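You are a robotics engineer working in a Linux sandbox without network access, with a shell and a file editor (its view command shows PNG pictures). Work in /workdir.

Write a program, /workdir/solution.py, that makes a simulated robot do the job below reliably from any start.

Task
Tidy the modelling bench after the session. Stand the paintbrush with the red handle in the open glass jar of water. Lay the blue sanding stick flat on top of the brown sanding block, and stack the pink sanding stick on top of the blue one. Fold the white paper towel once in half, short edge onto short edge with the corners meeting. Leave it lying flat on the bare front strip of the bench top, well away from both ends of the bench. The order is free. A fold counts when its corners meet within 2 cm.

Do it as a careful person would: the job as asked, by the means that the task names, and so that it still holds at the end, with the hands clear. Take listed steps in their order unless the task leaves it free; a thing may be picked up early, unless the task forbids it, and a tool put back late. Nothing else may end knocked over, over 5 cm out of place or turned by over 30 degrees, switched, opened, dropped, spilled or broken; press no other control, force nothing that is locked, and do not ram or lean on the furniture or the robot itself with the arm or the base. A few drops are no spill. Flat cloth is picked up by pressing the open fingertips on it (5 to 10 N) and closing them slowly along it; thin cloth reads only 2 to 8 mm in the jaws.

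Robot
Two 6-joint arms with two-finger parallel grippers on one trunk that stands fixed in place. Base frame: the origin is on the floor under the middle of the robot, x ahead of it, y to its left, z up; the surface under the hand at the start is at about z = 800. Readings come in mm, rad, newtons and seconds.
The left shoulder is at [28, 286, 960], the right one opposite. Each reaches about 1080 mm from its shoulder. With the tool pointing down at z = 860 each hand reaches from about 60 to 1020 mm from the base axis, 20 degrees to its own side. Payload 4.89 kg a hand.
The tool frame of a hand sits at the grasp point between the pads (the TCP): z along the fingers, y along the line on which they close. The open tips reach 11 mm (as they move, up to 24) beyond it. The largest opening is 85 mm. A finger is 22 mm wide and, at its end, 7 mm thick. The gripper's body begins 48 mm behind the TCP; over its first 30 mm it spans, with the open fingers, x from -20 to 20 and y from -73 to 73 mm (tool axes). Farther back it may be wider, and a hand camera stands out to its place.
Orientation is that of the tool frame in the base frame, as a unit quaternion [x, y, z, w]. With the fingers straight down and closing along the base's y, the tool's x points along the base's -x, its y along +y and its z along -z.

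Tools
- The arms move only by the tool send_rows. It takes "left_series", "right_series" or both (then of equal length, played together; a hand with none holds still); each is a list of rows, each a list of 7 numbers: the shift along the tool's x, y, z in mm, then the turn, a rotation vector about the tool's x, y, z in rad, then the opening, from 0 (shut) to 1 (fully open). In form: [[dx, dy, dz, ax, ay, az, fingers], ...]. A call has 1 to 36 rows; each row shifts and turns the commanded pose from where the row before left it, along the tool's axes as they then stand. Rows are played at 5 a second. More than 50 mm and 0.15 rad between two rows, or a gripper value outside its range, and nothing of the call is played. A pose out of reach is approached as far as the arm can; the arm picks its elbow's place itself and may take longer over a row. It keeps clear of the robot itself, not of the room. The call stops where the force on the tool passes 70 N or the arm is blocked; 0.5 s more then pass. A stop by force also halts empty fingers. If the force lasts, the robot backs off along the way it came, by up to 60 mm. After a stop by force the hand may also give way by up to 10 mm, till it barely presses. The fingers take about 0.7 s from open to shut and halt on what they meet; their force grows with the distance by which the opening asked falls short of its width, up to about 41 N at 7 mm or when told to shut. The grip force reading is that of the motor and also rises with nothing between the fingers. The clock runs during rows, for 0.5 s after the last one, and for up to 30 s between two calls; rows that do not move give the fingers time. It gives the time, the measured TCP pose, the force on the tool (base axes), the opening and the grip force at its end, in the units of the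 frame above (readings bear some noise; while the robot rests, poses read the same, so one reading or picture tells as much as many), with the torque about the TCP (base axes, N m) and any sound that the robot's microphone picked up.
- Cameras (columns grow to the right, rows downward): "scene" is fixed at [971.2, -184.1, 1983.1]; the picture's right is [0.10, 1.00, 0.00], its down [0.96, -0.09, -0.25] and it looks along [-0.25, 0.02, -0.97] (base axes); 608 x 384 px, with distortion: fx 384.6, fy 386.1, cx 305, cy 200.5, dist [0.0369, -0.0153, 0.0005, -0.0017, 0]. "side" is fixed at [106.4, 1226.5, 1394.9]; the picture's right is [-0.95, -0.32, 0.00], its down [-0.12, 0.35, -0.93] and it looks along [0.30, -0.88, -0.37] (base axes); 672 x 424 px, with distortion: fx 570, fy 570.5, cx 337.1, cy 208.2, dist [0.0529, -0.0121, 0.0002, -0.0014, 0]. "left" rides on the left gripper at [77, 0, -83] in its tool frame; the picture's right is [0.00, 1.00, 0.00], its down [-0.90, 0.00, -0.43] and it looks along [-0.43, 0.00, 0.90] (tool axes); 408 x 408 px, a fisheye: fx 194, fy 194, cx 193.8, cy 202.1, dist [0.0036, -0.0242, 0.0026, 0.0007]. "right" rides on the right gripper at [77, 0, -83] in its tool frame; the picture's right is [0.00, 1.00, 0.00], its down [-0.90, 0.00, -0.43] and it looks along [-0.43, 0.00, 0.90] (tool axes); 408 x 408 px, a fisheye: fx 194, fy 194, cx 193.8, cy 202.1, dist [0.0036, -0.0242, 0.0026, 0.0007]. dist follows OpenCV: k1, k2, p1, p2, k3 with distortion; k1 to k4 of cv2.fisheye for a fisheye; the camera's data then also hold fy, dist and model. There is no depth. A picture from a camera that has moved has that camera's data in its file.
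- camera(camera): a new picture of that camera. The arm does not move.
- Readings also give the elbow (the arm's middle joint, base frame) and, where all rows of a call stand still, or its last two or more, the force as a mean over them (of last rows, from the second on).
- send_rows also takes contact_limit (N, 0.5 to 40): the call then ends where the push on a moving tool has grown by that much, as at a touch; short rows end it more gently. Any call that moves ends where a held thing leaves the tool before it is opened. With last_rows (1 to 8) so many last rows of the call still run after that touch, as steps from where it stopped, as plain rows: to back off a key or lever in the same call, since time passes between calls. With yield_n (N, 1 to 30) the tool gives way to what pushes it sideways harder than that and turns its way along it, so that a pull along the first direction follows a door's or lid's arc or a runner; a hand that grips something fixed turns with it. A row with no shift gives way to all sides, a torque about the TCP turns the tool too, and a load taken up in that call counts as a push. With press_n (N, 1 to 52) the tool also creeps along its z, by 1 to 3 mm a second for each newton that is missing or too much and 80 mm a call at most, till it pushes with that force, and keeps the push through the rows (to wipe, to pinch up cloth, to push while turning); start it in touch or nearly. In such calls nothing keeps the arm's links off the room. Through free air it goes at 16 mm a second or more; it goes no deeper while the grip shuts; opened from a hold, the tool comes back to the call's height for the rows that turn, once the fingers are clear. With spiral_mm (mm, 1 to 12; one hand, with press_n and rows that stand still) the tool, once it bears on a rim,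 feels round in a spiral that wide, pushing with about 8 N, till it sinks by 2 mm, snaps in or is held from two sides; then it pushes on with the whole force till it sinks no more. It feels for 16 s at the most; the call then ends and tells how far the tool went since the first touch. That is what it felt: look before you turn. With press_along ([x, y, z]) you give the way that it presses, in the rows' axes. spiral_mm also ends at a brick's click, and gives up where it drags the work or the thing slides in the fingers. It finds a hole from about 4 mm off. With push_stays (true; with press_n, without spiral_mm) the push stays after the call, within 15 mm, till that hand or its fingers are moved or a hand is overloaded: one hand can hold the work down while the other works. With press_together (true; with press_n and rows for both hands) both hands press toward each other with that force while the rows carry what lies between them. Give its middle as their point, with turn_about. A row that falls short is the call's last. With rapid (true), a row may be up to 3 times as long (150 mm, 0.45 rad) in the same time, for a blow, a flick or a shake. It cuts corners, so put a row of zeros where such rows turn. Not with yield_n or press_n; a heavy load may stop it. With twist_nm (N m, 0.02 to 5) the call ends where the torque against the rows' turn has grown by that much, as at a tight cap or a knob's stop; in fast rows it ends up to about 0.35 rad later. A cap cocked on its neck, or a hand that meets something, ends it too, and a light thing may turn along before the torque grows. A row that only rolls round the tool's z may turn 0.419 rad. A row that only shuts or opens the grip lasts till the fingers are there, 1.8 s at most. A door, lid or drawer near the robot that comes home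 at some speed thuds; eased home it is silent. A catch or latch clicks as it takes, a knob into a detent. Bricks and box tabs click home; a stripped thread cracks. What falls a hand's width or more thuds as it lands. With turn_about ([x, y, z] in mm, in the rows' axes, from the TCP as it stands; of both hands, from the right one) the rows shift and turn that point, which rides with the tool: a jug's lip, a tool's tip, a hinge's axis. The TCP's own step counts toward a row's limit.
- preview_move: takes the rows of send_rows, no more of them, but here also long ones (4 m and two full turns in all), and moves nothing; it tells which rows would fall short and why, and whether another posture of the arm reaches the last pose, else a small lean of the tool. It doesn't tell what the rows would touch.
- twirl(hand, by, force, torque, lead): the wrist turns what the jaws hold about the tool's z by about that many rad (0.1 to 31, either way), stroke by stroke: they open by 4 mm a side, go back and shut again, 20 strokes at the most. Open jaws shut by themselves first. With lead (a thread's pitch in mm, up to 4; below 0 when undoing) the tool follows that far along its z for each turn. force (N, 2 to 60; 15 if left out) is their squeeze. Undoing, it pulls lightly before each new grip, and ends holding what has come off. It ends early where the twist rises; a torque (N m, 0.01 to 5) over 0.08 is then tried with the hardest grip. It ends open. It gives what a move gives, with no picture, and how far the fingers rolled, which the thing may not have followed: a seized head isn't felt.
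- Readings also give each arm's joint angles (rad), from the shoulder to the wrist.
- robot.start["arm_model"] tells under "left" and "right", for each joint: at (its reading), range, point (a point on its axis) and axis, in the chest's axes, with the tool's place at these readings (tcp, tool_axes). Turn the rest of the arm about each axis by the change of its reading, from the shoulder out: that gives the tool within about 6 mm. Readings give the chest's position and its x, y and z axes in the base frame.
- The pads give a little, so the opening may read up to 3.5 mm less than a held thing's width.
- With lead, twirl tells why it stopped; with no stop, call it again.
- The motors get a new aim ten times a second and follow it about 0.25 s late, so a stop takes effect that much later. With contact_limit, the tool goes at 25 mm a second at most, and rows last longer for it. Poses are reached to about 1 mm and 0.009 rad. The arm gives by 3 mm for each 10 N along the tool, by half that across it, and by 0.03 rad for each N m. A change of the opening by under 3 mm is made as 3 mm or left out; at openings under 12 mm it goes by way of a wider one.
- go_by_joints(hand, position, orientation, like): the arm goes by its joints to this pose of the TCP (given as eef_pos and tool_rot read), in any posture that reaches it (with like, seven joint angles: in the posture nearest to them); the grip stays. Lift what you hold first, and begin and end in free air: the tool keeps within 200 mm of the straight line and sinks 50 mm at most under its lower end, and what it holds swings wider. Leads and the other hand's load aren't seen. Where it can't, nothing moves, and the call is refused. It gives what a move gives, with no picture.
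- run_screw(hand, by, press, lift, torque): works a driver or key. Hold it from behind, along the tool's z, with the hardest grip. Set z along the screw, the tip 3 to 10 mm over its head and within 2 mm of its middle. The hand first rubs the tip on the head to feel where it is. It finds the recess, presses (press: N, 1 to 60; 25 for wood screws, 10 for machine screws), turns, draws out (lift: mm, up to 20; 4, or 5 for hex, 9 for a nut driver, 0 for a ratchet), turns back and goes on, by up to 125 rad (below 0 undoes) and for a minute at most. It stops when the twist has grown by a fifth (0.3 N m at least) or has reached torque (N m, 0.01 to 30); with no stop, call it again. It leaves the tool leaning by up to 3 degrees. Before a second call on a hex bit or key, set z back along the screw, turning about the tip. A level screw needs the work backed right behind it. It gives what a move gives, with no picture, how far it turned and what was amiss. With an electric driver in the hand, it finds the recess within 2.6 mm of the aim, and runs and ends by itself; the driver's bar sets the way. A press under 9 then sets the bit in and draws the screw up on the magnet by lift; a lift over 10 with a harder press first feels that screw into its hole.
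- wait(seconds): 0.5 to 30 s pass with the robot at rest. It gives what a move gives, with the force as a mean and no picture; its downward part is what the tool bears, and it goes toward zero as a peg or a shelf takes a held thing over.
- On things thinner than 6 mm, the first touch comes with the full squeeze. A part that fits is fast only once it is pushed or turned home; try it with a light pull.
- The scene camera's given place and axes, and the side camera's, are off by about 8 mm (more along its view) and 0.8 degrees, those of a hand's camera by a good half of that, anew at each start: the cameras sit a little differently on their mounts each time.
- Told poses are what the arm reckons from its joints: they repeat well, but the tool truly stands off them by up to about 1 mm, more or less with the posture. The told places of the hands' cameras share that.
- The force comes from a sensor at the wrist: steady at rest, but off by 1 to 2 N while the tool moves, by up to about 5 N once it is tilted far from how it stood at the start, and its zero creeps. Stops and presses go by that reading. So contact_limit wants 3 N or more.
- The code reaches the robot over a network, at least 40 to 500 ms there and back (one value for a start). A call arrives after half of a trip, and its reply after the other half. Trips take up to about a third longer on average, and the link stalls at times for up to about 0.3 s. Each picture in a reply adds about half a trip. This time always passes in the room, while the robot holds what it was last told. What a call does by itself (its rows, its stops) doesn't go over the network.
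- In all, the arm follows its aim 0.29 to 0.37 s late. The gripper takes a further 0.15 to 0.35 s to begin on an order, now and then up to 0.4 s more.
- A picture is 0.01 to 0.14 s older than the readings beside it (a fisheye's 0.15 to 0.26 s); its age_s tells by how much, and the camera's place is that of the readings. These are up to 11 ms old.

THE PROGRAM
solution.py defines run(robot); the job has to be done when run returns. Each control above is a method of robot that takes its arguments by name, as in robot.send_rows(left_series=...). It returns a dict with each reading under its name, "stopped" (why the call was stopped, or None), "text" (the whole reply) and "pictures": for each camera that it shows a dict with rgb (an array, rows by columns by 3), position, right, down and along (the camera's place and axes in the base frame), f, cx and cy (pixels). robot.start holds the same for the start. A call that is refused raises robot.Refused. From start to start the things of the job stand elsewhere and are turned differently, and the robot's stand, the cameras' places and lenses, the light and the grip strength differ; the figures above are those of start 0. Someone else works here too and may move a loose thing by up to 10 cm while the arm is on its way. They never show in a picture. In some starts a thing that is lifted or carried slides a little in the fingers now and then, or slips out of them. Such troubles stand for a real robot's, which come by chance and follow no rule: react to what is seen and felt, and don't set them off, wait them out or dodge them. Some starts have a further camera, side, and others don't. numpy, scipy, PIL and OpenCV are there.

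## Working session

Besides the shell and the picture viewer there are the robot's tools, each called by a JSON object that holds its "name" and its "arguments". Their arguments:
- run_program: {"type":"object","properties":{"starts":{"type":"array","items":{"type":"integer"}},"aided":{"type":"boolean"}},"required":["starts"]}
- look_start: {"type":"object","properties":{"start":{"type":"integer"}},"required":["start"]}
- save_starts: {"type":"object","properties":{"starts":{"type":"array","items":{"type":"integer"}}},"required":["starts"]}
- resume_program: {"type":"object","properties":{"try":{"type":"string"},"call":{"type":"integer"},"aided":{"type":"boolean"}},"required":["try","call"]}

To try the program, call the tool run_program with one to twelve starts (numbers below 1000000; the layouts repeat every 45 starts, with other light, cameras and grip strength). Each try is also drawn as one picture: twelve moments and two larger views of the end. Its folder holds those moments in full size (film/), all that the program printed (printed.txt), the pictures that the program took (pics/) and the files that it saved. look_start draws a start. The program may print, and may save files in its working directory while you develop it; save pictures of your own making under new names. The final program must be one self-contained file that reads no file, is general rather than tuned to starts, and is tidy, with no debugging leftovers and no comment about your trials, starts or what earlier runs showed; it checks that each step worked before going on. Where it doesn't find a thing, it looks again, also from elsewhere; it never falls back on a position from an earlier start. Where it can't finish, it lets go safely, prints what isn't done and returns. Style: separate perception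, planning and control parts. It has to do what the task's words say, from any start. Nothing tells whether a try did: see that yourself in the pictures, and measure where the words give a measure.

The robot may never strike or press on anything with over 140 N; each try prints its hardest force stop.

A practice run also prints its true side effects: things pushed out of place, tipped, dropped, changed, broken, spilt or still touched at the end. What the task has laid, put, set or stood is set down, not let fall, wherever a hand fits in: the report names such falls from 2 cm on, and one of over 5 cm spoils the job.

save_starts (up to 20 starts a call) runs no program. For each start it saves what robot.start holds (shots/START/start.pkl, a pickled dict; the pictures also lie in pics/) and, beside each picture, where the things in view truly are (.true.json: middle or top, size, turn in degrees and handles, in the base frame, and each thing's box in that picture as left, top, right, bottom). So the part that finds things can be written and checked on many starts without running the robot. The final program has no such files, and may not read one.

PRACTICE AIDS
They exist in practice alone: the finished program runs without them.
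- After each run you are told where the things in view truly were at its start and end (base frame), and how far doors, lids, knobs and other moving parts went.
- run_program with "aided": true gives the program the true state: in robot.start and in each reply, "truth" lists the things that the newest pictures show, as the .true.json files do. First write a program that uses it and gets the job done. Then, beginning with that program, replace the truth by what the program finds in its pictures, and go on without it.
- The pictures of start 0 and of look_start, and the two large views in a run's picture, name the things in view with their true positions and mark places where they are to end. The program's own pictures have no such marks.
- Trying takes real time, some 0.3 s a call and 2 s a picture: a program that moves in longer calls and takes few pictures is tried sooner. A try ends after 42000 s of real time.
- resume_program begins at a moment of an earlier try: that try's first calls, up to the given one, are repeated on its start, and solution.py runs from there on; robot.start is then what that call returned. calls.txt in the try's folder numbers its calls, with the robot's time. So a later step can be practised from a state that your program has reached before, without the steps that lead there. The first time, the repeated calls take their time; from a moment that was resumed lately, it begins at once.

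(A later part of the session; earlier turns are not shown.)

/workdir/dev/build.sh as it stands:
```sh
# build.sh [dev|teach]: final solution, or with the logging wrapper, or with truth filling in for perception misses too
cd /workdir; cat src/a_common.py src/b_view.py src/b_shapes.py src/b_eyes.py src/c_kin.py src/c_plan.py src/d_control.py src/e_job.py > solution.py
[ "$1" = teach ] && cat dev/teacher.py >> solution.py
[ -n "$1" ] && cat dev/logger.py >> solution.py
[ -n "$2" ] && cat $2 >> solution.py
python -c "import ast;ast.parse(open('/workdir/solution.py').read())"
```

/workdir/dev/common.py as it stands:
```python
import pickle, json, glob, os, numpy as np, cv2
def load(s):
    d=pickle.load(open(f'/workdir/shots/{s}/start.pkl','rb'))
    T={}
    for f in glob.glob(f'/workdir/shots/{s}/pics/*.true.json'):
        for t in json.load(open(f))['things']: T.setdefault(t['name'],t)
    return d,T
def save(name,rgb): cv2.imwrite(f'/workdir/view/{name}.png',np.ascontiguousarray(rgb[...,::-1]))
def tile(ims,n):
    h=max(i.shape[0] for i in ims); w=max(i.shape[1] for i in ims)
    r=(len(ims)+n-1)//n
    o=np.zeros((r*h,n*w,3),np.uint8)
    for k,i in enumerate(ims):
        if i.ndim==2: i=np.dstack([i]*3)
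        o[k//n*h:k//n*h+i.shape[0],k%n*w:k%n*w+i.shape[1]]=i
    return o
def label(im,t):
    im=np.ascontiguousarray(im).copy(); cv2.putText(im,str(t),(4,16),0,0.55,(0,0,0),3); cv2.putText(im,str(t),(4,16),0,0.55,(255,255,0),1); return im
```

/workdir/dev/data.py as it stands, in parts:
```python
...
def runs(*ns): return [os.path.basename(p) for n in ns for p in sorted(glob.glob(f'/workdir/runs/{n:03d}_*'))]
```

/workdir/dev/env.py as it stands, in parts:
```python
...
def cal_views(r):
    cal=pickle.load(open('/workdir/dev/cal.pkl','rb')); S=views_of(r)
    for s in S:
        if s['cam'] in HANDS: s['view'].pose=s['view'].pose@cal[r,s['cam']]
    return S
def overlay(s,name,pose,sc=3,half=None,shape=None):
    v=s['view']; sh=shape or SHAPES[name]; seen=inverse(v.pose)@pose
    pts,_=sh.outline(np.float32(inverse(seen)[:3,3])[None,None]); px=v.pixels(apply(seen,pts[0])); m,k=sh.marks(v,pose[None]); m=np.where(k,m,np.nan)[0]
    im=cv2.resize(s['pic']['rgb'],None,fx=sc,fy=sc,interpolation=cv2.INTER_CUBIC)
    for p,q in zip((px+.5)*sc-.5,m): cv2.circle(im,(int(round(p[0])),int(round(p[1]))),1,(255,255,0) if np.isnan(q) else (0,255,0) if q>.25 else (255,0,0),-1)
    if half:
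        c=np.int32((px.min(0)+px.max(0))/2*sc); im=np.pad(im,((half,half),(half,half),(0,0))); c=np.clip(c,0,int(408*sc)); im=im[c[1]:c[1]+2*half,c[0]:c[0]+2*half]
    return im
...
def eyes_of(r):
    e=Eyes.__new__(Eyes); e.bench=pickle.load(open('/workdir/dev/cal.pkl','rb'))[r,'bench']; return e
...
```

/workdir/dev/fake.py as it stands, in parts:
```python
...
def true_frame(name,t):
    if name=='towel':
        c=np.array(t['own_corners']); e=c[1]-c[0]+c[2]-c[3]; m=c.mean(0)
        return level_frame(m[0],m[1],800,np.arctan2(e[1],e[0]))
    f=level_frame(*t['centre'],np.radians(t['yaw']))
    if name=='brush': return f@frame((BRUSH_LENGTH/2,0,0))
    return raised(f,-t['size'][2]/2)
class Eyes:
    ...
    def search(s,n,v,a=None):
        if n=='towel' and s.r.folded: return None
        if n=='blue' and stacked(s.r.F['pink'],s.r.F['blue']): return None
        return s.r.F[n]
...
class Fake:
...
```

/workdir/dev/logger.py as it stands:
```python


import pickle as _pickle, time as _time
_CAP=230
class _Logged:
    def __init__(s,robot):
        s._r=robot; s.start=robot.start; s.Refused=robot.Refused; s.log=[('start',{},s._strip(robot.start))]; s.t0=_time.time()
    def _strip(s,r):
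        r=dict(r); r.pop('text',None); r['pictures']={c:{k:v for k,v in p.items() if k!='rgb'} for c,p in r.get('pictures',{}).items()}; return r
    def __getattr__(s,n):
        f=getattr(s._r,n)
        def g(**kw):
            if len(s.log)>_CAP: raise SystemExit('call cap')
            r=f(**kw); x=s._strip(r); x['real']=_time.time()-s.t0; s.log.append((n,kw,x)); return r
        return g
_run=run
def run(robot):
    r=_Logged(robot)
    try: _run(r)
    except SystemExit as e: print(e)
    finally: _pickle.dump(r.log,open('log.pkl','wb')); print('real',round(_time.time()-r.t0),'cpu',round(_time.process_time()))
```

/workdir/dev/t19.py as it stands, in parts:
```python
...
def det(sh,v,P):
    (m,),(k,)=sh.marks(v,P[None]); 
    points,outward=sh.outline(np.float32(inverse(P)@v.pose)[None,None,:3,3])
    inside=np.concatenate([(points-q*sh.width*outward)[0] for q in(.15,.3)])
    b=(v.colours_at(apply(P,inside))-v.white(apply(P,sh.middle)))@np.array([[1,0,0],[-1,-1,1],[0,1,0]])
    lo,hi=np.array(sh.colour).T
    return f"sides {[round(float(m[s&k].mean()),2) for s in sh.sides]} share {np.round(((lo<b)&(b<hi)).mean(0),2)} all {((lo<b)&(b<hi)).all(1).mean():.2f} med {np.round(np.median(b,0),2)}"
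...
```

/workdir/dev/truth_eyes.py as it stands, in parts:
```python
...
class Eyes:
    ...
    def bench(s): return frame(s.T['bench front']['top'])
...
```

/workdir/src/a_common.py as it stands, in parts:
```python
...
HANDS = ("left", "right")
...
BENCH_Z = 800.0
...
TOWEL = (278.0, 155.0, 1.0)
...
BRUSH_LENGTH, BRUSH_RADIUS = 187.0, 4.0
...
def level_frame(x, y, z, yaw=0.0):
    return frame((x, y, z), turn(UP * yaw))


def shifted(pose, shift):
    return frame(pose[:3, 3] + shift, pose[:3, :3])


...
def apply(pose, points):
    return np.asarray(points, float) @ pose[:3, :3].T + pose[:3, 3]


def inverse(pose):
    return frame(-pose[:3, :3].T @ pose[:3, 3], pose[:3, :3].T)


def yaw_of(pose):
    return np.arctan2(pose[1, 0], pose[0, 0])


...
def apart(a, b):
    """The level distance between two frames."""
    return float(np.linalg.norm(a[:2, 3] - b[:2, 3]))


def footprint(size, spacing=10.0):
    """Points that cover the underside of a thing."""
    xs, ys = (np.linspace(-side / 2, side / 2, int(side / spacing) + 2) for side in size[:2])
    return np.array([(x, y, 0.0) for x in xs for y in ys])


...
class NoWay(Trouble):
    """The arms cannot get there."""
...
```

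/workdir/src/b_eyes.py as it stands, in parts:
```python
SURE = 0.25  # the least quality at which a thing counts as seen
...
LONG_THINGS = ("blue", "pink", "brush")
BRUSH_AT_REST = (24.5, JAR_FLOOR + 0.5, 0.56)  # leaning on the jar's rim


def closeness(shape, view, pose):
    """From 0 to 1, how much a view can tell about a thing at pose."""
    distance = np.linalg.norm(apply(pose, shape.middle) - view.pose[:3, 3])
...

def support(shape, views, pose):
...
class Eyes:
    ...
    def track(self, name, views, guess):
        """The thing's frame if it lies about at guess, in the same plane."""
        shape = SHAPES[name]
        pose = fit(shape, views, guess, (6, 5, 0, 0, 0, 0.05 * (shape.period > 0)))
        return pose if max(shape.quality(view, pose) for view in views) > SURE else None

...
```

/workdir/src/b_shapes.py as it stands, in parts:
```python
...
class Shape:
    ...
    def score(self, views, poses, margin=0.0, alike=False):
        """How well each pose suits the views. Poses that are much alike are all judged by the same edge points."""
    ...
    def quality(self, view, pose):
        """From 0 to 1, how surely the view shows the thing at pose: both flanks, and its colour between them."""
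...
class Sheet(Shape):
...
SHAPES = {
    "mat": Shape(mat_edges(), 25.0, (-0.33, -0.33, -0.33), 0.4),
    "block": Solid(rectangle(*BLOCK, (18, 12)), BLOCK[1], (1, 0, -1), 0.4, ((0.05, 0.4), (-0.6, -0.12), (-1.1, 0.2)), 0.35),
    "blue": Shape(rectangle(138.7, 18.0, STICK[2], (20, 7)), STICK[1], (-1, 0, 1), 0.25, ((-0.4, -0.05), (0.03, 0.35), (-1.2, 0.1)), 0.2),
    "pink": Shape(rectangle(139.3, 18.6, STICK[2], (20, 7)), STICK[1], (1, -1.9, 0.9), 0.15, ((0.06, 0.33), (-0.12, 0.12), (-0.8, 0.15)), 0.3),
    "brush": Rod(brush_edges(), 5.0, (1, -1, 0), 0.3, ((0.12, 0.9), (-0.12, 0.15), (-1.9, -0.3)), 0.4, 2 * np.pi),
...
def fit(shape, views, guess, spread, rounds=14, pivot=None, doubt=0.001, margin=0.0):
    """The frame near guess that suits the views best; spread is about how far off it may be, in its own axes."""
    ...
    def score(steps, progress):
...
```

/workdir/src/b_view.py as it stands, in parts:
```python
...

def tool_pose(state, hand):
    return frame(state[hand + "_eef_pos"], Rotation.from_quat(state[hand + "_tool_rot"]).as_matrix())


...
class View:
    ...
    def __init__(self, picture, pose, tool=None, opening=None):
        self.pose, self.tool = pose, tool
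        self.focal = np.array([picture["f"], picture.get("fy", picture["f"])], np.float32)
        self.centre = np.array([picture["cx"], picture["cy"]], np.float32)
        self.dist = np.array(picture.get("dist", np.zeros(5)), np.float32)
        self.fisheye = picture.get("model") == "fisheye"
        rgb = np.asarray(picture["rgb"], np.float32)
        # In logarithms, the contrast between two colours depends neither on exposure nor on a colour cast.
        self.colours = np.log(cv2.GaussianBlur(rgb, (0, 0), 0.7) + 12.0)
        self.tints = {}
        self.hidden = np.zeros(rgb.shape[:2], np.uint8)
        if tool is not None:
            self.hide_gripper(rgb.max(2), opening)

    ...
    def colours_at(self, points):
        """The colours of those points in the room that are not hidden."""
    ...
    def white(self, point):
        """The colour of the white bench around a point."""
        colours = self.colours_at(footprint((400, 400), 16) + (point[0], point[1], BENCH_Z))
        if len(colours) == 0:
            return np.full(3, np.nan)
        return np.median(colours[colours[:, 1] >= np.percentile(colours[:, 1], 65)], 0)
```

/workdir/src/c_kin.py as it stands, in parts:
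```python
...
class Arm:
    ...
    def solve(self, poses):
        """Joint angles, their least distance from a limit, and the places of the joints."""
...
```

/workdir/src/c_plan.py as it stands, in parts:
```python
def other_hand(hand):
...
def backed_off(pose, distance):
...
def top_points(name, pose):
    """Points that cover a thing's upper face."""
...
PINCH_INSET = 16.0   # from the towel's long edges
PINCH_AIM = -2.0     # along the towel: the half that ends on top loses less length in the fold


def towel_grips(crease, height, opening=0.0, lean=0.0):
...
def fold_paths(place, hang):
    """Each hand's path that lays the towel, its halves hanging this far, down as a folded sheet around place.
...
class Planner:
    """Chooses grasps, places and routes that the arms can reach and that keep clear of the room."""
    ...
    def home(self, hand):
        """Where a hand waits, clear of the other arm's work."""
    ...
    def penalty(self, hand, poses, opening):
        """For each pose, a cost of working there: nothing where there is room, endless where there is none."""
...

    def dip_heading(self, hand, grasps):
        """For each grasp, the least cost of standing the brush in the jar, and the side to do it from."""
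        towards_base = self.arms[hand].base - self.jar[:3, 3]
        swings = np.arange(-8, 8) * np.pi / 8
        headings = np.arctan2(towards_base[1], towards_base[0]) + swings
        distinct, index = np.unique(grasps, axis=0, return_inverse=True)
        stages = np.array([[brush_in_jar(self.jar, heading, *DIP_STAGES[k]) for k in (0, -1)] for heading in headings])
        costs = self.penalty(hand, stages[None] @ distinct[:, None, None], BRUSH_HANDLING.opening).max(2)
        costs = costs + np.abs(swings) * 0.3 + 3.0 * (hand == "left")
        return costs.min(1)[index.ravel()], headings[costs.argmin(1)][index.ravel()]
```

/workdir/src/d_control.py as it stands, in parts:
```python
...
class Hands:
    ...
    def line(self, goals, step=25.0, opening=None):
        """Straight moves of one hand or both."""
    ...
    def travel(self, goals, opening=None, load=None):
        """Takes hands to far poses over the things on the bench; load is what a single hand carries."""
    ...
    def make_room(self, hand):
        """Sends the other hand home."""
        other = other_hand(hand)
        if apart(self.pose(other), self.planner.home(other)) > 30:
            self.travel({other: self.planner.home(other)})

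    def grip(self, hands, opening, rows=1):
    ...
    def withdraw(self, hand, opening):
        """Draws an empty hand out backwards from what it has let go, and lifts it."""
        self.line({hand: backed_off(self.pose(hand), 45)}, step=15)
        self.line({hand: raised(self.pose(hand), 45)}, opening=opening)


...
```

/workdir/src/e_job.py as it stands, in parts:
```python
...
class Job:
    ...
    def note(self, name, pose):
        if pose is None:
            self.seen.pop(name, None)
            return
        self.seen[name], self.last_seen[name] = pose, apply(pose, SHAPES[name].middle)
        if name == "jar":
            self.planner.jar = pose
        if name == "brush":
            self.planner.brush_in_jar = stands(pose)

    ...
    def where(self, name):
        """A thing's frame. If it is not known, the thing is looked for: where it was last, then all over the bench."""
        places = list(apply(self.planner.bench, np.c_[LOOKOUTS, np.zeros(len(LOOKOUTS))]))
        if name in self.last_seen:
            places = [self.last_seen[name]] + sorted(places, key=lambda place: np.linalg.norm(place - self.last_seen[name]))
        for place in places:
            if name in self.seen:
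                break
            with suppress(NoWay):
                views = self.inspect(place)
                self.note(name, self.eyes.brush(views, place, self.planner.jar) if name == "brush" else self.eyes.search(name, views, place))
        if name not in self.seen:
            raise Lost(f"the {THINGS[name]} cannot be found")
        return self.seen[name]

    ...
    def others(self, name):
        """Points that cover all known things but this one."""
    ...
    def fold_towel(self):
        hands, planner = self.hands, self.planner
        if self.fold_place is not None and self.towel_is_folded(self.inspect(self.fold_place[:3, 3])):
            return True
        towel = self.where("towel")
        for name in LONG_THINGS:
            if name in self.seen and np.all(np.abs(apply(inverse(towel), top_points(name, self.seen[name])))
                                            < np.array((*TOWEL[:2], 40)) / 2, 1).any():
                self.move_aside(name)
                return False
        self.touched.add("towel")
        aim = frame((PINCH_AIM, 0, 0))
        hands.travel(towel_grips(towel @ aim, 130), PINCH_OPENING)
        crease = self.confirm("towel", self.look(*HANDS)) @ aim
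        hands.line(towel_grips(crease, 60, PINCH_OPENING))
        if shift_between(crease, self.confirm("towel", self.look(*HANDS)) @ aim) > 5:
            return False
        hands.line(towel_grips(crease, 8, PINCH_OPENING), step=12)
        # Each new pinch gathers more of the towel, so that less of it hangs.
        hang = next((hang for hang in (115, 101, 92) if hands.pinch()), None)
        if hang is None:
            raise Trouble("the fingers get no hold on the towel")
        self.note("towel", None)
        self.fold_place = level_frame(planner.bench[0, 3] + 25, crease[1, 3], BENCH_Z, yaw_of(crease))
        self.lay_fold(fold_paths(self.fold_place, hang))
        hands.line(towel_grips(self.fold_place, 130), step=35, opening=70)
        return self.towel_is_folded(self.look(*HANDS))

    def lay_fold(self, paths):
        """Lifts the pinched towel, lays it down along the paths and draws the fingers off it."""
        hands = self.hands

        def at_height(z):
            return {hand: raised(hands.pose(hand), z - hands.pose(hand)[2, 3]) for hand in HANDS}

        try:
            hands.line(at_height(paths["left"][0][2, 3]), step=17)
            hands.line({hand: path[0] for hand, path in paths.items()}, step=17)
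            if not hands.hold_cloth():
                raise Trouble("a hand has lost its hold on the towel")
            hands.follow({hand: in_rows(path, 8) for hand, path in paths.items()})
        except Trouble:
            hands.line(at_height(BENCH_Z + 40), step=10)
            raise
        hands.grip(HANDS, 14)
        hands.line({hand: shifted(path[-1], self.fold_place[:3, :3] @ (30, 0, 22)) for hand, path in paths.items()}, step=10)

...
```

```bash
cd /workdir/dev; cat > t24.py <<'E'
from t19 import *
r='019_start7'; S=[s for s in cal_views(r) if s['cam'] in HANDS and s['i']>0][:8]; e=eyes_of(r); V=[s['view'] for s in S]
sh=SHAPES['brush']; F=true_frame('brush',S[7]['truth'][NAMES['brush']]); P=e.search('brush',V)
for nm,X in (('true',F),('got',P)):
    print(nm,np.round(X[:3,3]),round(yaw_of(X),2),'support',round(support(sh,V,X),2),[ (round(float(sh.quality(v,X)),2),round(float(closeness(sh,v,X)),2)) for v in V])
ims=[]
for s in S:
    if closeness(sh,s['view'],F)>.05 : ims+= [label(overlay(s,'brush',X,2,150),f"{s['i']}{nm}") for nm,X in (('true',F),('got',P))]
r='019_start16'; S={s['i']:s for s in cal_views(r)}
for i in (125,127,129,131):
    s=S[i]; F=true_frame('jar',s['truth'][NAMES['jar']]); sh=SHAPES['jar']; P=fit(sh,[s['view']],F,(3,3,0,0,0,0))
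    print(i,round(apart(P,F),1),sh.quality(s['view'],P),det(sh,s['view'],P)); ims.append(label(overlay(s,'jar',P,3,150),str(i)))
save('sheet',tile(ims,4))
E
python t24.py
```

```text
true [ 612. -574.  804.] -1.43 support 1.8 [(0.0, 0.01), (0.57, 0.67), (0.0, 0.0), (0.71, 0.71), (0.0, 0.0), (0.6, 0.59), (0.0, 0.0), (0.7, 0.81)]
got [ 582. -349.  804.] 1.7 support 2.01 [(0.0, 0.07), (0.64, 0.74), (0.0, 0.0), (0.64, 1.0), (0.0, 0.0), (0.59, 0.67), (0.0, 0.0), (0.61, 0.82)]
125 0.3 0.50093895 sides [0.71, 0.67] share [0.81 0.98 0.9 ] all 0.81 med [-0.03  0.   -0.42]
127 1.1 0.0 sides [0.51, 0.74] share [0.38 0.98 0.9 ] all 0.38 med [-0.01  0.01 -0.41]
129 1.6 0.49246836 sides [0.77, 0.66] share [0.8  0.98 0.9 ] all 0.80 med [-0.03  0.01 -0.42]
131 1.4 0.0 sides [0.65, 0.74] share [0.   0.96 0.91] all 0.00 med [ 0.03 -0.   -0.41]
```

View /workdir/view/sheet.png

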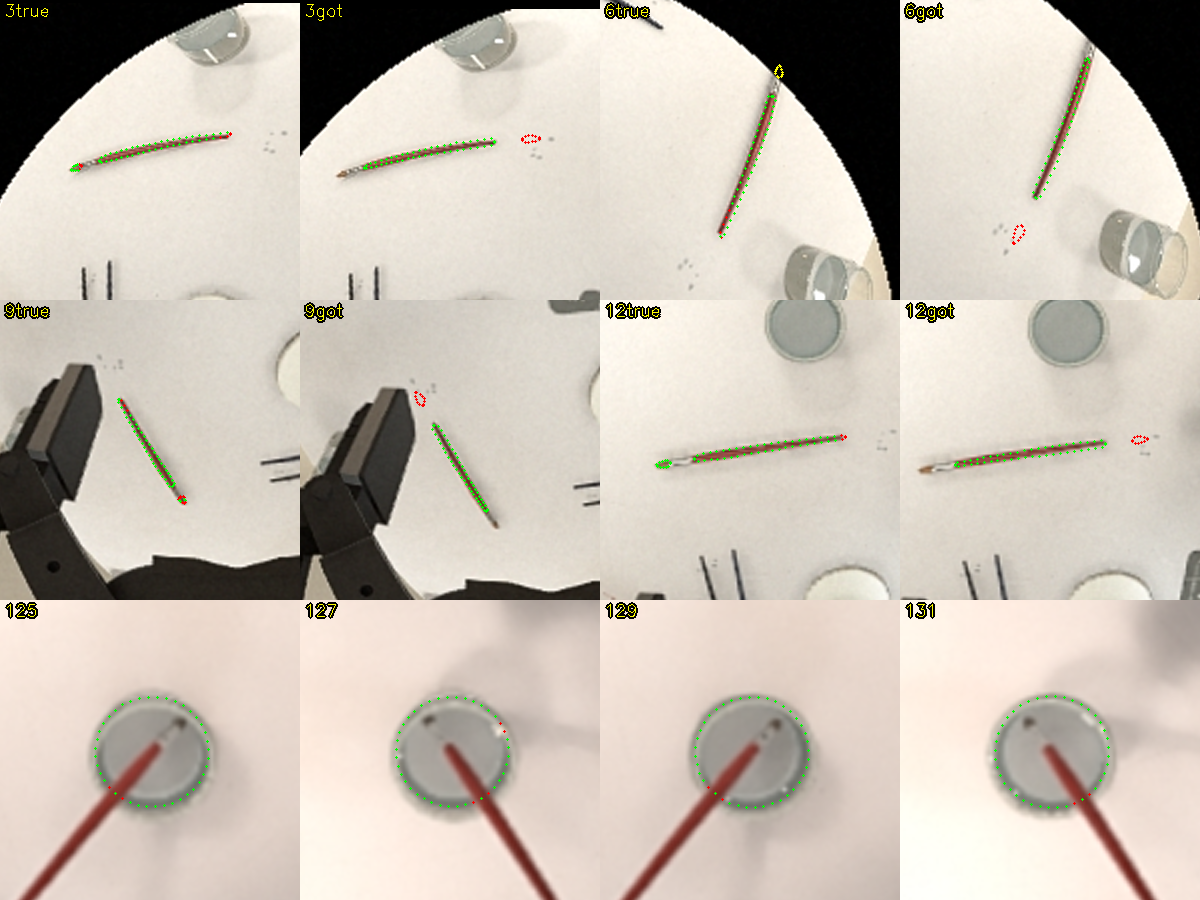

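```bash
cd /workdir; cp -r src /workdir/dev/src_019; python - <<'E'
import re
def sub(f,a,b):
    s=open(f).read(); assert s.count(a)==1,(f,a,s.count(a)); open(f,'w').write(s.replace(a,b))
sub('src/b_view.py','''        """The colour of the white bench around a point."""
        colours = self.colours_at(footprint((400, 400), 16) + (point[0], point[1], BENCH_Z))
        if len(colours) == 0:
            return np.full(3, np.nan)
        return np.median(colours[colours[:, 1] >= np.percentile(colours[:, 1], 65)], 0)
''','''        """The colour of the white bench around a point; its cast is taken from where it is not overexposed."""
        colours = self.colours_at(footprint((400, 400), 16) + (point[0], point[1], BENCH_Z))
        if len(colours) == 0:
            return np.full(3, np.nan)
        level = np.percentile(colours[:, 1], 82)
        bright = colours[colours[:, 1] > level - 0.3]
        exposed = bright[bright.max(1) < np.log(250 + BLACK_LEVEL)]
        bright = exposed if len(exposed) > 8 else bright
        return level + np.median(bright - bright[:, 1:2], 0)
''')
sub('src/b_view.py','''0.7) + 12.0)''','''0.7) + BLACK_LEVEL)''')
sub('src/b_view.py','''def tool_pose(state, hand):''','''BLACK_LEVEL = 12.0  # added to each channel, it keeps the grain of dark pixels from counting as contrast


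def tool_pose(state, hand):''')
sub('src/b_eyes.py','''        pose = fit(shape, views, guess, (6, 5, 0, 0, 0, 0.05 * (shape.period > 0)))
        return pose if''','''        guesses = [guess, guess @ BRUSH_REVERSED] if name == "brush" else [guess]
        poses = np.array([fit(shape, views, guess, (6, 5, 0, 0, 0, 0.05 * (shape.period > 0))) for guess in guesses])
        pose = poses[shape.score(views, poses).argmax()]
        return pose if''')
sub('src/b_eyes.py','''  # leaning on the jar's rim
''','''  # leaning on the jar's rim
BRUSH_REVERSED = level_frame(-BRUSH_LENGTH - 42, 0, 0, np.pi)  # the red handle in the same place, the bristles at its other end
''')
E
cd dev; cat > t25.py <<'E'
# brush direction margins, and colour shares of all things, over all near views
from t19 import *
import collections
sh=SHAPES['brush']; stats=collections.defaultdict(list)
for r in runs(*map(int,sys.argv[1:])):
    S=[s for s in cal_views(r) if s['cam'] in HANDS and s['i']>0]; o=[]
    for k,s in enumerate(S):
        v=s['view']
        for n in NAMES:
            t=s['fresh'].get(NAMES[n])
            if t is None or t.get('tilt',0)>5 or (n=='towel' and t['lies_open']<.95) or (n!='block' and n!='jar' and t['centre'][2] not in (804,801,836,844)): continue
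            if n=='blue' and s['truth'][NAMES['pink']]['centre'][2]==844: continue
            if s['state'][s['cam']+'_grip_width']<24: continue
            F=true_frame(n,t); z=SHAPES[n]
            if closeness(z,v,F)<.55: continue
            P=fit(z,[v],F,(3,3,0,0,0,.02*(n!='jar')),10); stats[n].append((float(z.quality(v,P)),r[4:],s['i'],det(z,v,P)))
            if n=='brush':
                Q=fit(sh,[v],F@BRUSH_REVERSED,(6,5,0,0,0,.05)); a=sh.score([v],np.array([P,Q])); o.append(f"{s['i']}:{a[0]-a[1]:.2f}")
    print(r,*o,flush=True)
for n,l in stats.items():
    l.sort(); q=np.array([x[0] for x in l]); print(n,len(l),'below SURE',(q<SURE).sum(),'median',np.median(q).round(2))
    for x in l[:5]:
        if x[0]<SURE: print('   ',round(x[0],2),*x[1:])
E
python t25.py 12 19 2>&1 | cut -c1-200
```

```text
/workdir/dev/t19.py:8: RuntimeWarning: Mean of empty slice.
  return f"sides {[round(float(m[s&k].mean()),2) for s in sh.sides]} share {np.round(((lo<b)&(b<hi)).mean(0),2)} all {((lo<b)&(b<hi)).all(1).mean():.2f} med {np.round(np.median(b,0),2)}"
numpy/_core/_methods.py:144: RuntimeWarning: invalid value encountered in divide
  ret = ret.dtype.type(ret / rcount)
012_start0 6:0.08 12:0.10 92:0.20 94:0.27
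012_start10 12:0.12 71:0.19 73:0.29
012_start2 12:0.09 95:0.22 97:0.31
012_start28 3:0.12 6:0.01 9:0.10 12:0.08 56:0.17 59:0.15 70:0.16 73:0.19 75:0.26
012_start3 3:0.09 6:0.09 9:0.08 12:0.06 52:0.11 55:0.14 58:0.19 68:0.09 69:0.14 72:0.18 74:0.24
012_start5 6:0.08 12:0.08 72:0.17 74:0.28
019_start1 3:0.12 6:0.14 9:0.11 12:0.08 33:0.12 78:0.20 80:0.27
019_start11 3:0.10 6:0.11 9:0.01 12:0.11 75:0.06 98:0.20 100:0.30
019_start13 12:0.10 92:0.20 94:0.30
019_start14 3:0.01 6:0.05 9:0.03 12:0.07 73:0.06 88:0.05 91:0.15 93:0.16
019_start16 3:0.11 6:0.14 9:0.11 12:0.08 50:0.17 69:0.16 90:0.21 92:0.26
019_start7 3:0.08 6:0.03 9:0.06 12:0.10 93:0.21 95:0.29
blue 81 below SURE 0 median 0.68
towel 126 below SURE 24 median 0.48
    0.0 start0 8 sides [0.79, 0.77, nan, 0.53, 0.97, 0.47] share [1. 1. 1.] all 1.00 med [-0.01 -0.   -0.03]
    0.0 start0 15 sides [0.7, 0.46, 0.49, nan, 0.98, 0.79] share [1. 1. 1.] all 1.00 med [-0.01 -0.   -0.02]
    0.0 start0 51 sides [0.75, 0.6, 0.5, 0.5, nan, 0.84] share [1. 1. 1.] all 1.00 med [-0.01 -0.01 -0.01]
    0.0 start11 8 sides [0.78, 0.78, 0.68, 0.62, 0.98, 0.62] share [1. 1. 1.] all 1.00 med [-0.01 -0.   -0.02]
    0.0 start11 9 sides [0.68, 0.67, 0.7, 0.78, 0.99, 0.58] share [1. 1. 1.] all 1.00 med [ 0.01 -0.01 -0.06]
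jar 129 below SURE 11 median 0.43
    0.0 start14 112 sides [0.74, 0.53] share [0.9  1.   0.56] all 0.49 med [-0.04  0.01 -0.24]
    0.0 start5 93 sides [0.76, 0.51] share [0.85 1.   0.57] all 0.50 med [-0.04  0.02 -0.2 ]
    0.0 start5 97 sides [-0.07, 0.74] share [0.8  1.   0.97] all 0.80 med [-0.02 -0.02 -0.37]
    0.0 start5 101 sides [0.14, 0.71] share [0.81 0.99 0.97] all 0.81 med [-0.03 -0.02 -0.38]
    0.0 start7 95 sides [0.55, 0.78] share [1. 1. 1.] all 1.00 med [-0.04 -0.01 -0.5 ]
pink 180 below SURE 4 median 0.58
    0.0 start5 113 sides [0.55, -0.03] share [0.66 0.98 0.71] all 0.63 med [0.08 0.01 0.04]
    0.02 start13 2 sides [0.02, 0.22] share [0.43 1.   1.  ] all 0.43 med [ 0.04  0.01 -0.08]
    0.13 start5 109 sides [0.13, 0.51] share [0.63 1.   0.81] all 0.62 med [0.09 0.01 0.  ]
    0.22 start14 112 sides [0.22, 0.34] share [0.83 1.   0.87] all 0.81 med [ 0.15 -0.01 -0.19]
block 136 below SURE 9 median 0.63
    0.0 start10 54 sides [0.69, 0.32] share [0.99 0.5  0.61] all 0.12 med [ 0.19 -0.13 -0.75]
    0.0 start10 68 sides [0.67, 0.2] share [1.   0.58 0.57] all 0.15 med [ 0.22 -0.31 -0.92]
    0.0 start10 102 sides [0.66, 0.23] share [1.   0.57 0.6 ] all 0.17 med [ 0.22 -0.29 -0.91]
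    0.0 start13 123 sides [0.65, 0.12] share [1.   0.62 0.57] all 0.19 med [ 0.22 -0.32 -0.78]
    0.0 start2 116 sides [0.15, 0.71] share [1.   0.55 0.59] all 0.14 med [ 0.18 -0.22 -0.7 ]
brush 73 below SURE 0 median 0.75
```

```bash
cd /workdir; python - <<'E'
def sub(f,a,b):
    s=open(f).read(); assert s.count(a)==1,(f,a,s.count(a)); open(f,'w').write(s.replace(a,b))
sub('src/e_job.py','''            return
        self.seen[name], self.last_seen[name] =''','''            return
        if name == "towel" and pose[0, 0] < 0:
            pose = pose @ level_frame(0, 0, 0, np.pi)  # its x is to point away from the robot
        self.seen[name], self.last_seen[name] =''')
sub('src/e_job.py','''        self.touched.add("towel")
        aim =''','''        place = planner.fold_place(towel, self.others("towel"))
        self.touched.add("towel")
        aim =''')
sub('src/e_job.py','''        self.fold_place = level_frame(planner.bench[0, 3] + 25, crease[1, 3], BENCH_Z, yaw_of(crease))
        self.lay_fold(fold_paths(self.fold_place, hang))
''','''        self.fold_place = place
        self.lay_fold(fold_paths(place, hang))
''')
sub('src/e_job.py','''shifted(path[-1], self.fold_place[:3, :3] @ (30, 0, 22))''','''shifted(path[-1], FOLD_RETREAT)''')
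sub('src/c_plan.py','''loses less length in the fold
''','''loses less length in the fold
FOLD_RETREAT = (30.0, 0.0, 22.0)
''')
sub('src/c_plan.py','''    def dip_heading(self''','''    def fold_place(self, towel, others):
        """The frame on the front strip where the towel is best laid down folded: near, free and in both arms' reach."""
        costs, places = [], []
        for x, y in itertools.product((25, 10, -5), np.arange(-150, 151, 25)):
            place = level_frame(self.bench[0, 3] + x, y, BENCH_Z)
            covered = np.all(np.abs(apply(inverse(place), others) + (60, 0, 0)) < (140, TOWEL[1] / 2 + 15, 99), 1).any()
            reach = max(self.penalty(hand, [*path[::10], shifted(path[-1], FOLD_RETREAT)], 0.0).max()
                        for hand, path in fold_paths(place, 115).items())
            costs.append(reach + (25 - x) / 30 + abs(y - towel[1, 3]) / 150 + 10 * covered)
            places.append(place)
        if not np.isfinite(min(costs)):
            raise NoWay("there is no room to lay the towel down")
        return places[np.argmin(costs)]

    def dip_heading(self''')
sub('src/d_control.py','''        """Sends the other hand home."""
        other = other_hand(hand)
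        if apart(self.pose(other), self.planner.home(other)) > 30:
            self.travel({other: self.planner.home(other)})
''','''        """Sends the other hand home; this one goes too if it is in the way."""
        other = other_hand(hand)
        if apart(self.pose(other), self.planner.home(other)) > 30:
            try:
                self.travel({other: self.planner.home(other)})
            except NoWay:
                self.travel({each: self.planner.home(each) for each in HANDS})
''')
sub('src/d_control.py','''        self.line({hand: backed_off(self.pose(hand), 45)}, step=15)
        self.line({hand: raised''','''        with suppress(NoWay):
            self.line({hand: backed_off(self.pose(hand), 45)}, step=15)
        self.line({hand: raised''')
E
cd dev; cat > t26.py <<'E'
from fake import *
for n in range(45):
    f=Fake(n); P=Planner(f.start); P.bench=f.B; P.jar=f.F['jar']; t=time.time()
    oth=np.concatenate([top_points(k,f.F[k]) for k in('jar','brush','block')])
    p=P.fold_place(f.F['towel'],oth); pa=fold_paths(p,115)
    el=[round(float(P.arms[h].solve(shifted(pa[h][-1],FOLD_RETREAT)[None])[0][0,2]),2) for h in HANDS]
    pen=[round(float(P.penalty(h,[*pa[h][::10]],0.).max()),1) for h in HANDS]
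    print(n,np.int32(f.B[:2,3]),'dx',round(p[0,3]-f.B[0,3]),'dy',round(p[1,3]-f.F['towel'][1,3]),el,pen,'%.1f'%(time.time()-t),end=' | ' if n%2==0 else '\n')
E
python t26.py
```

```text
0 [545 -50] dx 25 dy 0 [0.75, 0.75] [0.5, 0.5] 0.2 | 1 [ 595 -100] dx 10 dy 50 [0.5, 0.5] [0.5, 0.5] 0.2
2 [ 445 -100] dx 25 dy 0 [1.11, 1.31] [0.5, 0.5] 0.2 | 3 [545 -50] dx 25 dy 0 [0.75, 0.75] [0.5, 0.5] 0.2
4 [ 595 -100] dx 10 dy 50 [0.5, 0.5] [0.5, 0.5] 0.2 | 5 [595 -50] dx 10 dy 0 [0.5, 0.5] [0.5, 0.5] 0.2
6 [ 595 -100] dx 10 dy 50 [0.5, 0.5] [0.5, 0.5] 0.2 | 7 [ 545 -100] dx 25 dy 0 [0.59, 0.88] [0.5, 0.5] 0.2
8 [ 345 -100] dx 25 dy 0 [1.45, 1.63] [0.5, 0.5] 0.2 | 9 [495 -50] dx 25 dy 0 [1.01, 1.01] [0.5, 0.5] 0.2
10 [395 -50] dx 25 dy 0 [1.39, 1.39] [0.5, 0.5] 0.2 | 11 [ 595 -100] dx 10 dy 50 [0.5, 0.5] [0.5, 0.5] 0.2
12 [495 -50] dx 25 dy 0 [1.01, 1.01] [0.5, 0.5] 0.2 | 13 [545 -50] dx 25 dy 0 [0.76, 0.76] [0.5, 0.5] 0.2
14 [545 -50] dx 25 dy 0 [0.75, 0.75] [0.5, 0.5] 0.2 | 15 [595 -50] dx 10 dy 0 [0.5, 0.5] [0.5, 0.9] 0.2
16 [595 -50] dx 10 dy 0 [0.5, 0.5] [0.5, 0.5] 0.2 | 17 [595 -50] dx -5 dy 25 [0.7, 0.53] [0.5, 0.5] 0.2
18 [595 -50] dx 10 dy 1 [0.5, 0.5] [0.5, 0.5] 0.2 | 19 [595 -50] dx 10 dy 0 [0.5, 0.5] [0.5, 0.5] 0.2
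20 [ 595 -100] dx 10 dy 50 [0.5, 0.5] [0.5, 0.5] 0.2 | 21 [595 -50] dx -5 dy 25 [0.7, 0.53] [0.5, 0.5] 0.2
22 [595 -50] dx 10 dy 0 [0.5, 0.5] [0.5, 0.5] 0.2 | 23 [595 -50] dx 10 dy 0 [0.5, 0.5] [0.5, 0.5] 0.2
24 [ 545 -100] dx 25 dy 0 [0.59, 0.87] [0.5, 0.5] 0.2 | 25 [495 -50] dx 25 dy 0 [1.01, 1.01] [0.5, 0.5] 0.2
26 [395 -50] dx 25 dy 0 [1.39, 1.39] [0.5, 0.5] 0.2 | 27 [ 495 -150] dx 25 dy 0 [0.73, 1.19] [0.5, 0.5] 0.2
28 [395 -50] dx 25 dy 0 [1.39, 1.39] [0.5, 0.5] 0.2 | 29 [595 -50] dx 10 dy 0 [0.5, 0.5] [0.5, 0.5] 0.2
30 [345   0] dx 25 dy 0 [1.63, 1.45] [0.5, 0.5] 0.2 | 31 [495 -50] dx 25 dy 0 [1.01, 1.01] [0.5, 0.5] 0.2
32 [495 -50] dx 25 dy 0 [1.01, 1.01] [0.5, 0.5] 0.2 | 33 [ 445 -100] dx 25 dy 0 [1.11, 1.31] [0.5, 0.5] 0.2
34 [545 -50] dx 25 dy 0 [0.75, 0.75] [0.5, 0.5] 0.2 | 35 [545 -50] dx 25 dy 0 [0.75, 0.75] [0.5, 0.5] 0.2
36 [ 545 -100] dx 25 dy 0 [0.59, 0.88] [0.5, 0.5] 0.2 | 37 [495 -50] dx 25 dy 0 [1.01, 1.01] [0.5, 0.5] 0.2
38 [ 595 -100] dx 10 dy 50 [0.5, 0.5] [0.5, 0.5] 0.2 | 39 [ 545 -100] dx 25 dy 0 [0.59, 0.87] [0.5, 0.5] 0.2
40 [495 -50] dx 25 dy 0 [1.01, 1.01] [0.5, 0.5] 0.2 | 41 [595 -50] dx 10 dy 0 [0.5, 0.5] [0.5, 0.5] 0.2
42 [ 595 -100] dx 10 dy 50 [0.5, 0.5] [0.5, 0.5] 0.2 | 43 [595 -50] dx 10 dy 0 [0.5, 0.5] [0.5, 0.5] 0.2
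44 [495 -50] dx 25 dy 0 [1.01, 1.01] [0.5, 0.5] 0.2 | 
```

```bash
cd /workdir/dev; (python fake.py $(seq 0 22) > f1.txt &  python fake.py $(seq 23 44) > f2.txt; wait); cat f1.txt f2.txt | awk '{print}' | grep -c "The bench is tidy"; grep -h -E "Setback|FATAL|Not done" f1.txt f2.txt | cut -c1-250; (python t21.py 012_start0 012_start2 012_start3 012_start5 012_start10 012_start28 > g1.txt & python t21.py 019_start7 019_start11 019_start14 019_start16 > g2.txt; wait); cat g1.txt g2.txt | tr -s ' \n' ' ' | sed 's/ 01/\n01/g'
```

```text
45
012_start0 survey blue 2.5 pink 2.9 block 0.9 jar 0.7 brush 2.5 towel 1.0 20s 115 pink:1.1 block:0.2 119 pink:2.1 block:0.2 123 127 jar:0.5 131 jar:0.3
012_start2 survey blue 1.3 pink 1.4 block 2.2 jar 0.8 brush 3.6 towel 1.4 18s 69 pink:1.5 towel:MISSED(d15) 73 towel:MISSED(d15) 118 pink:2.2 block:2.1 122 pink:2.1 block:2.3 126 130 block:0.9 jar:1.4 134 block:1.7 jar:1.1
012_start3 survey blue 2.7 pink 2.3 block 1.9 jar 2.0 brush 2.9 towel 2.3 18s 95 pink:3.4 block:2.5 99 pink:3.6 block:2.4 103 pink:7.9 107 jar:2.6 111 jar:1.9
012_start5 survey blue 1.5 pink 1.3 block 1.0 jar 0.9 brush 2.4 towel 1.4 17s 95 pink:2.2 block:1.7 99 pink:2.5 block:1.9 103 107 block:0.9 jar:0.9 111 block:1.0 jar:1.1
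012_start10 survey blue 2.3 pink 1.7 block 1.8 jar 1.1 brush 2.9 towel 2.5 17s 94 pink:1.6 block:2.1 98 pink:1.3 block:1.8 102 106 jar:1.7 110 jar:1.1
012_start28 survey blue 1.5 pink 1.2 block 1.4 jar 1.4 brush 1.2 towel 1.0 16s 96 pink:1.1 block:0.4 100 pink:1.1 block:0.6 104 108 jar:1.5 112 jar:0.8
019_start7 survey blue 2.0 pink 2.3 block 1.3 jar 1.1 brush 3.2 towel 0.7 20s 116 pink:2.0 block:1.3 120 pink:1.5 block:1.0 124 128 jar:0.8 132 jar:1.3
019_start11 survey blue 1.3 pink 2.0 block 0.9 jar 1.0 brush 1.3 towel 1.0 18s 93 121 pink:2.0 block:2.3 125 pink:2.3 block:1.8 129 133 jar:0.8 137 jar:1.1
019_start14 survey blue 1.9 pink 1.6 block 1.0 jar 1.4 brush 2.7 towel 1.1 17s 114 pink:1.4 block:1.0 118 pink:1.7 block:0.8 122 126 jar:1.8 130 block:3.9 jar:1.4
019_start16 survey blue 2.1 pink 1.8 block 1.4 jar 2.1 brush 1.4 towel 0.1 17s 113 pink:4.1 block:2.2 117 pink:3.8 block:2.3 121 pink:4.8 125 jar:1.1 129 jar:1.2 
```

```bash
cd /workdir
sh dev/build.sh dev
```

```text
(no output)
```

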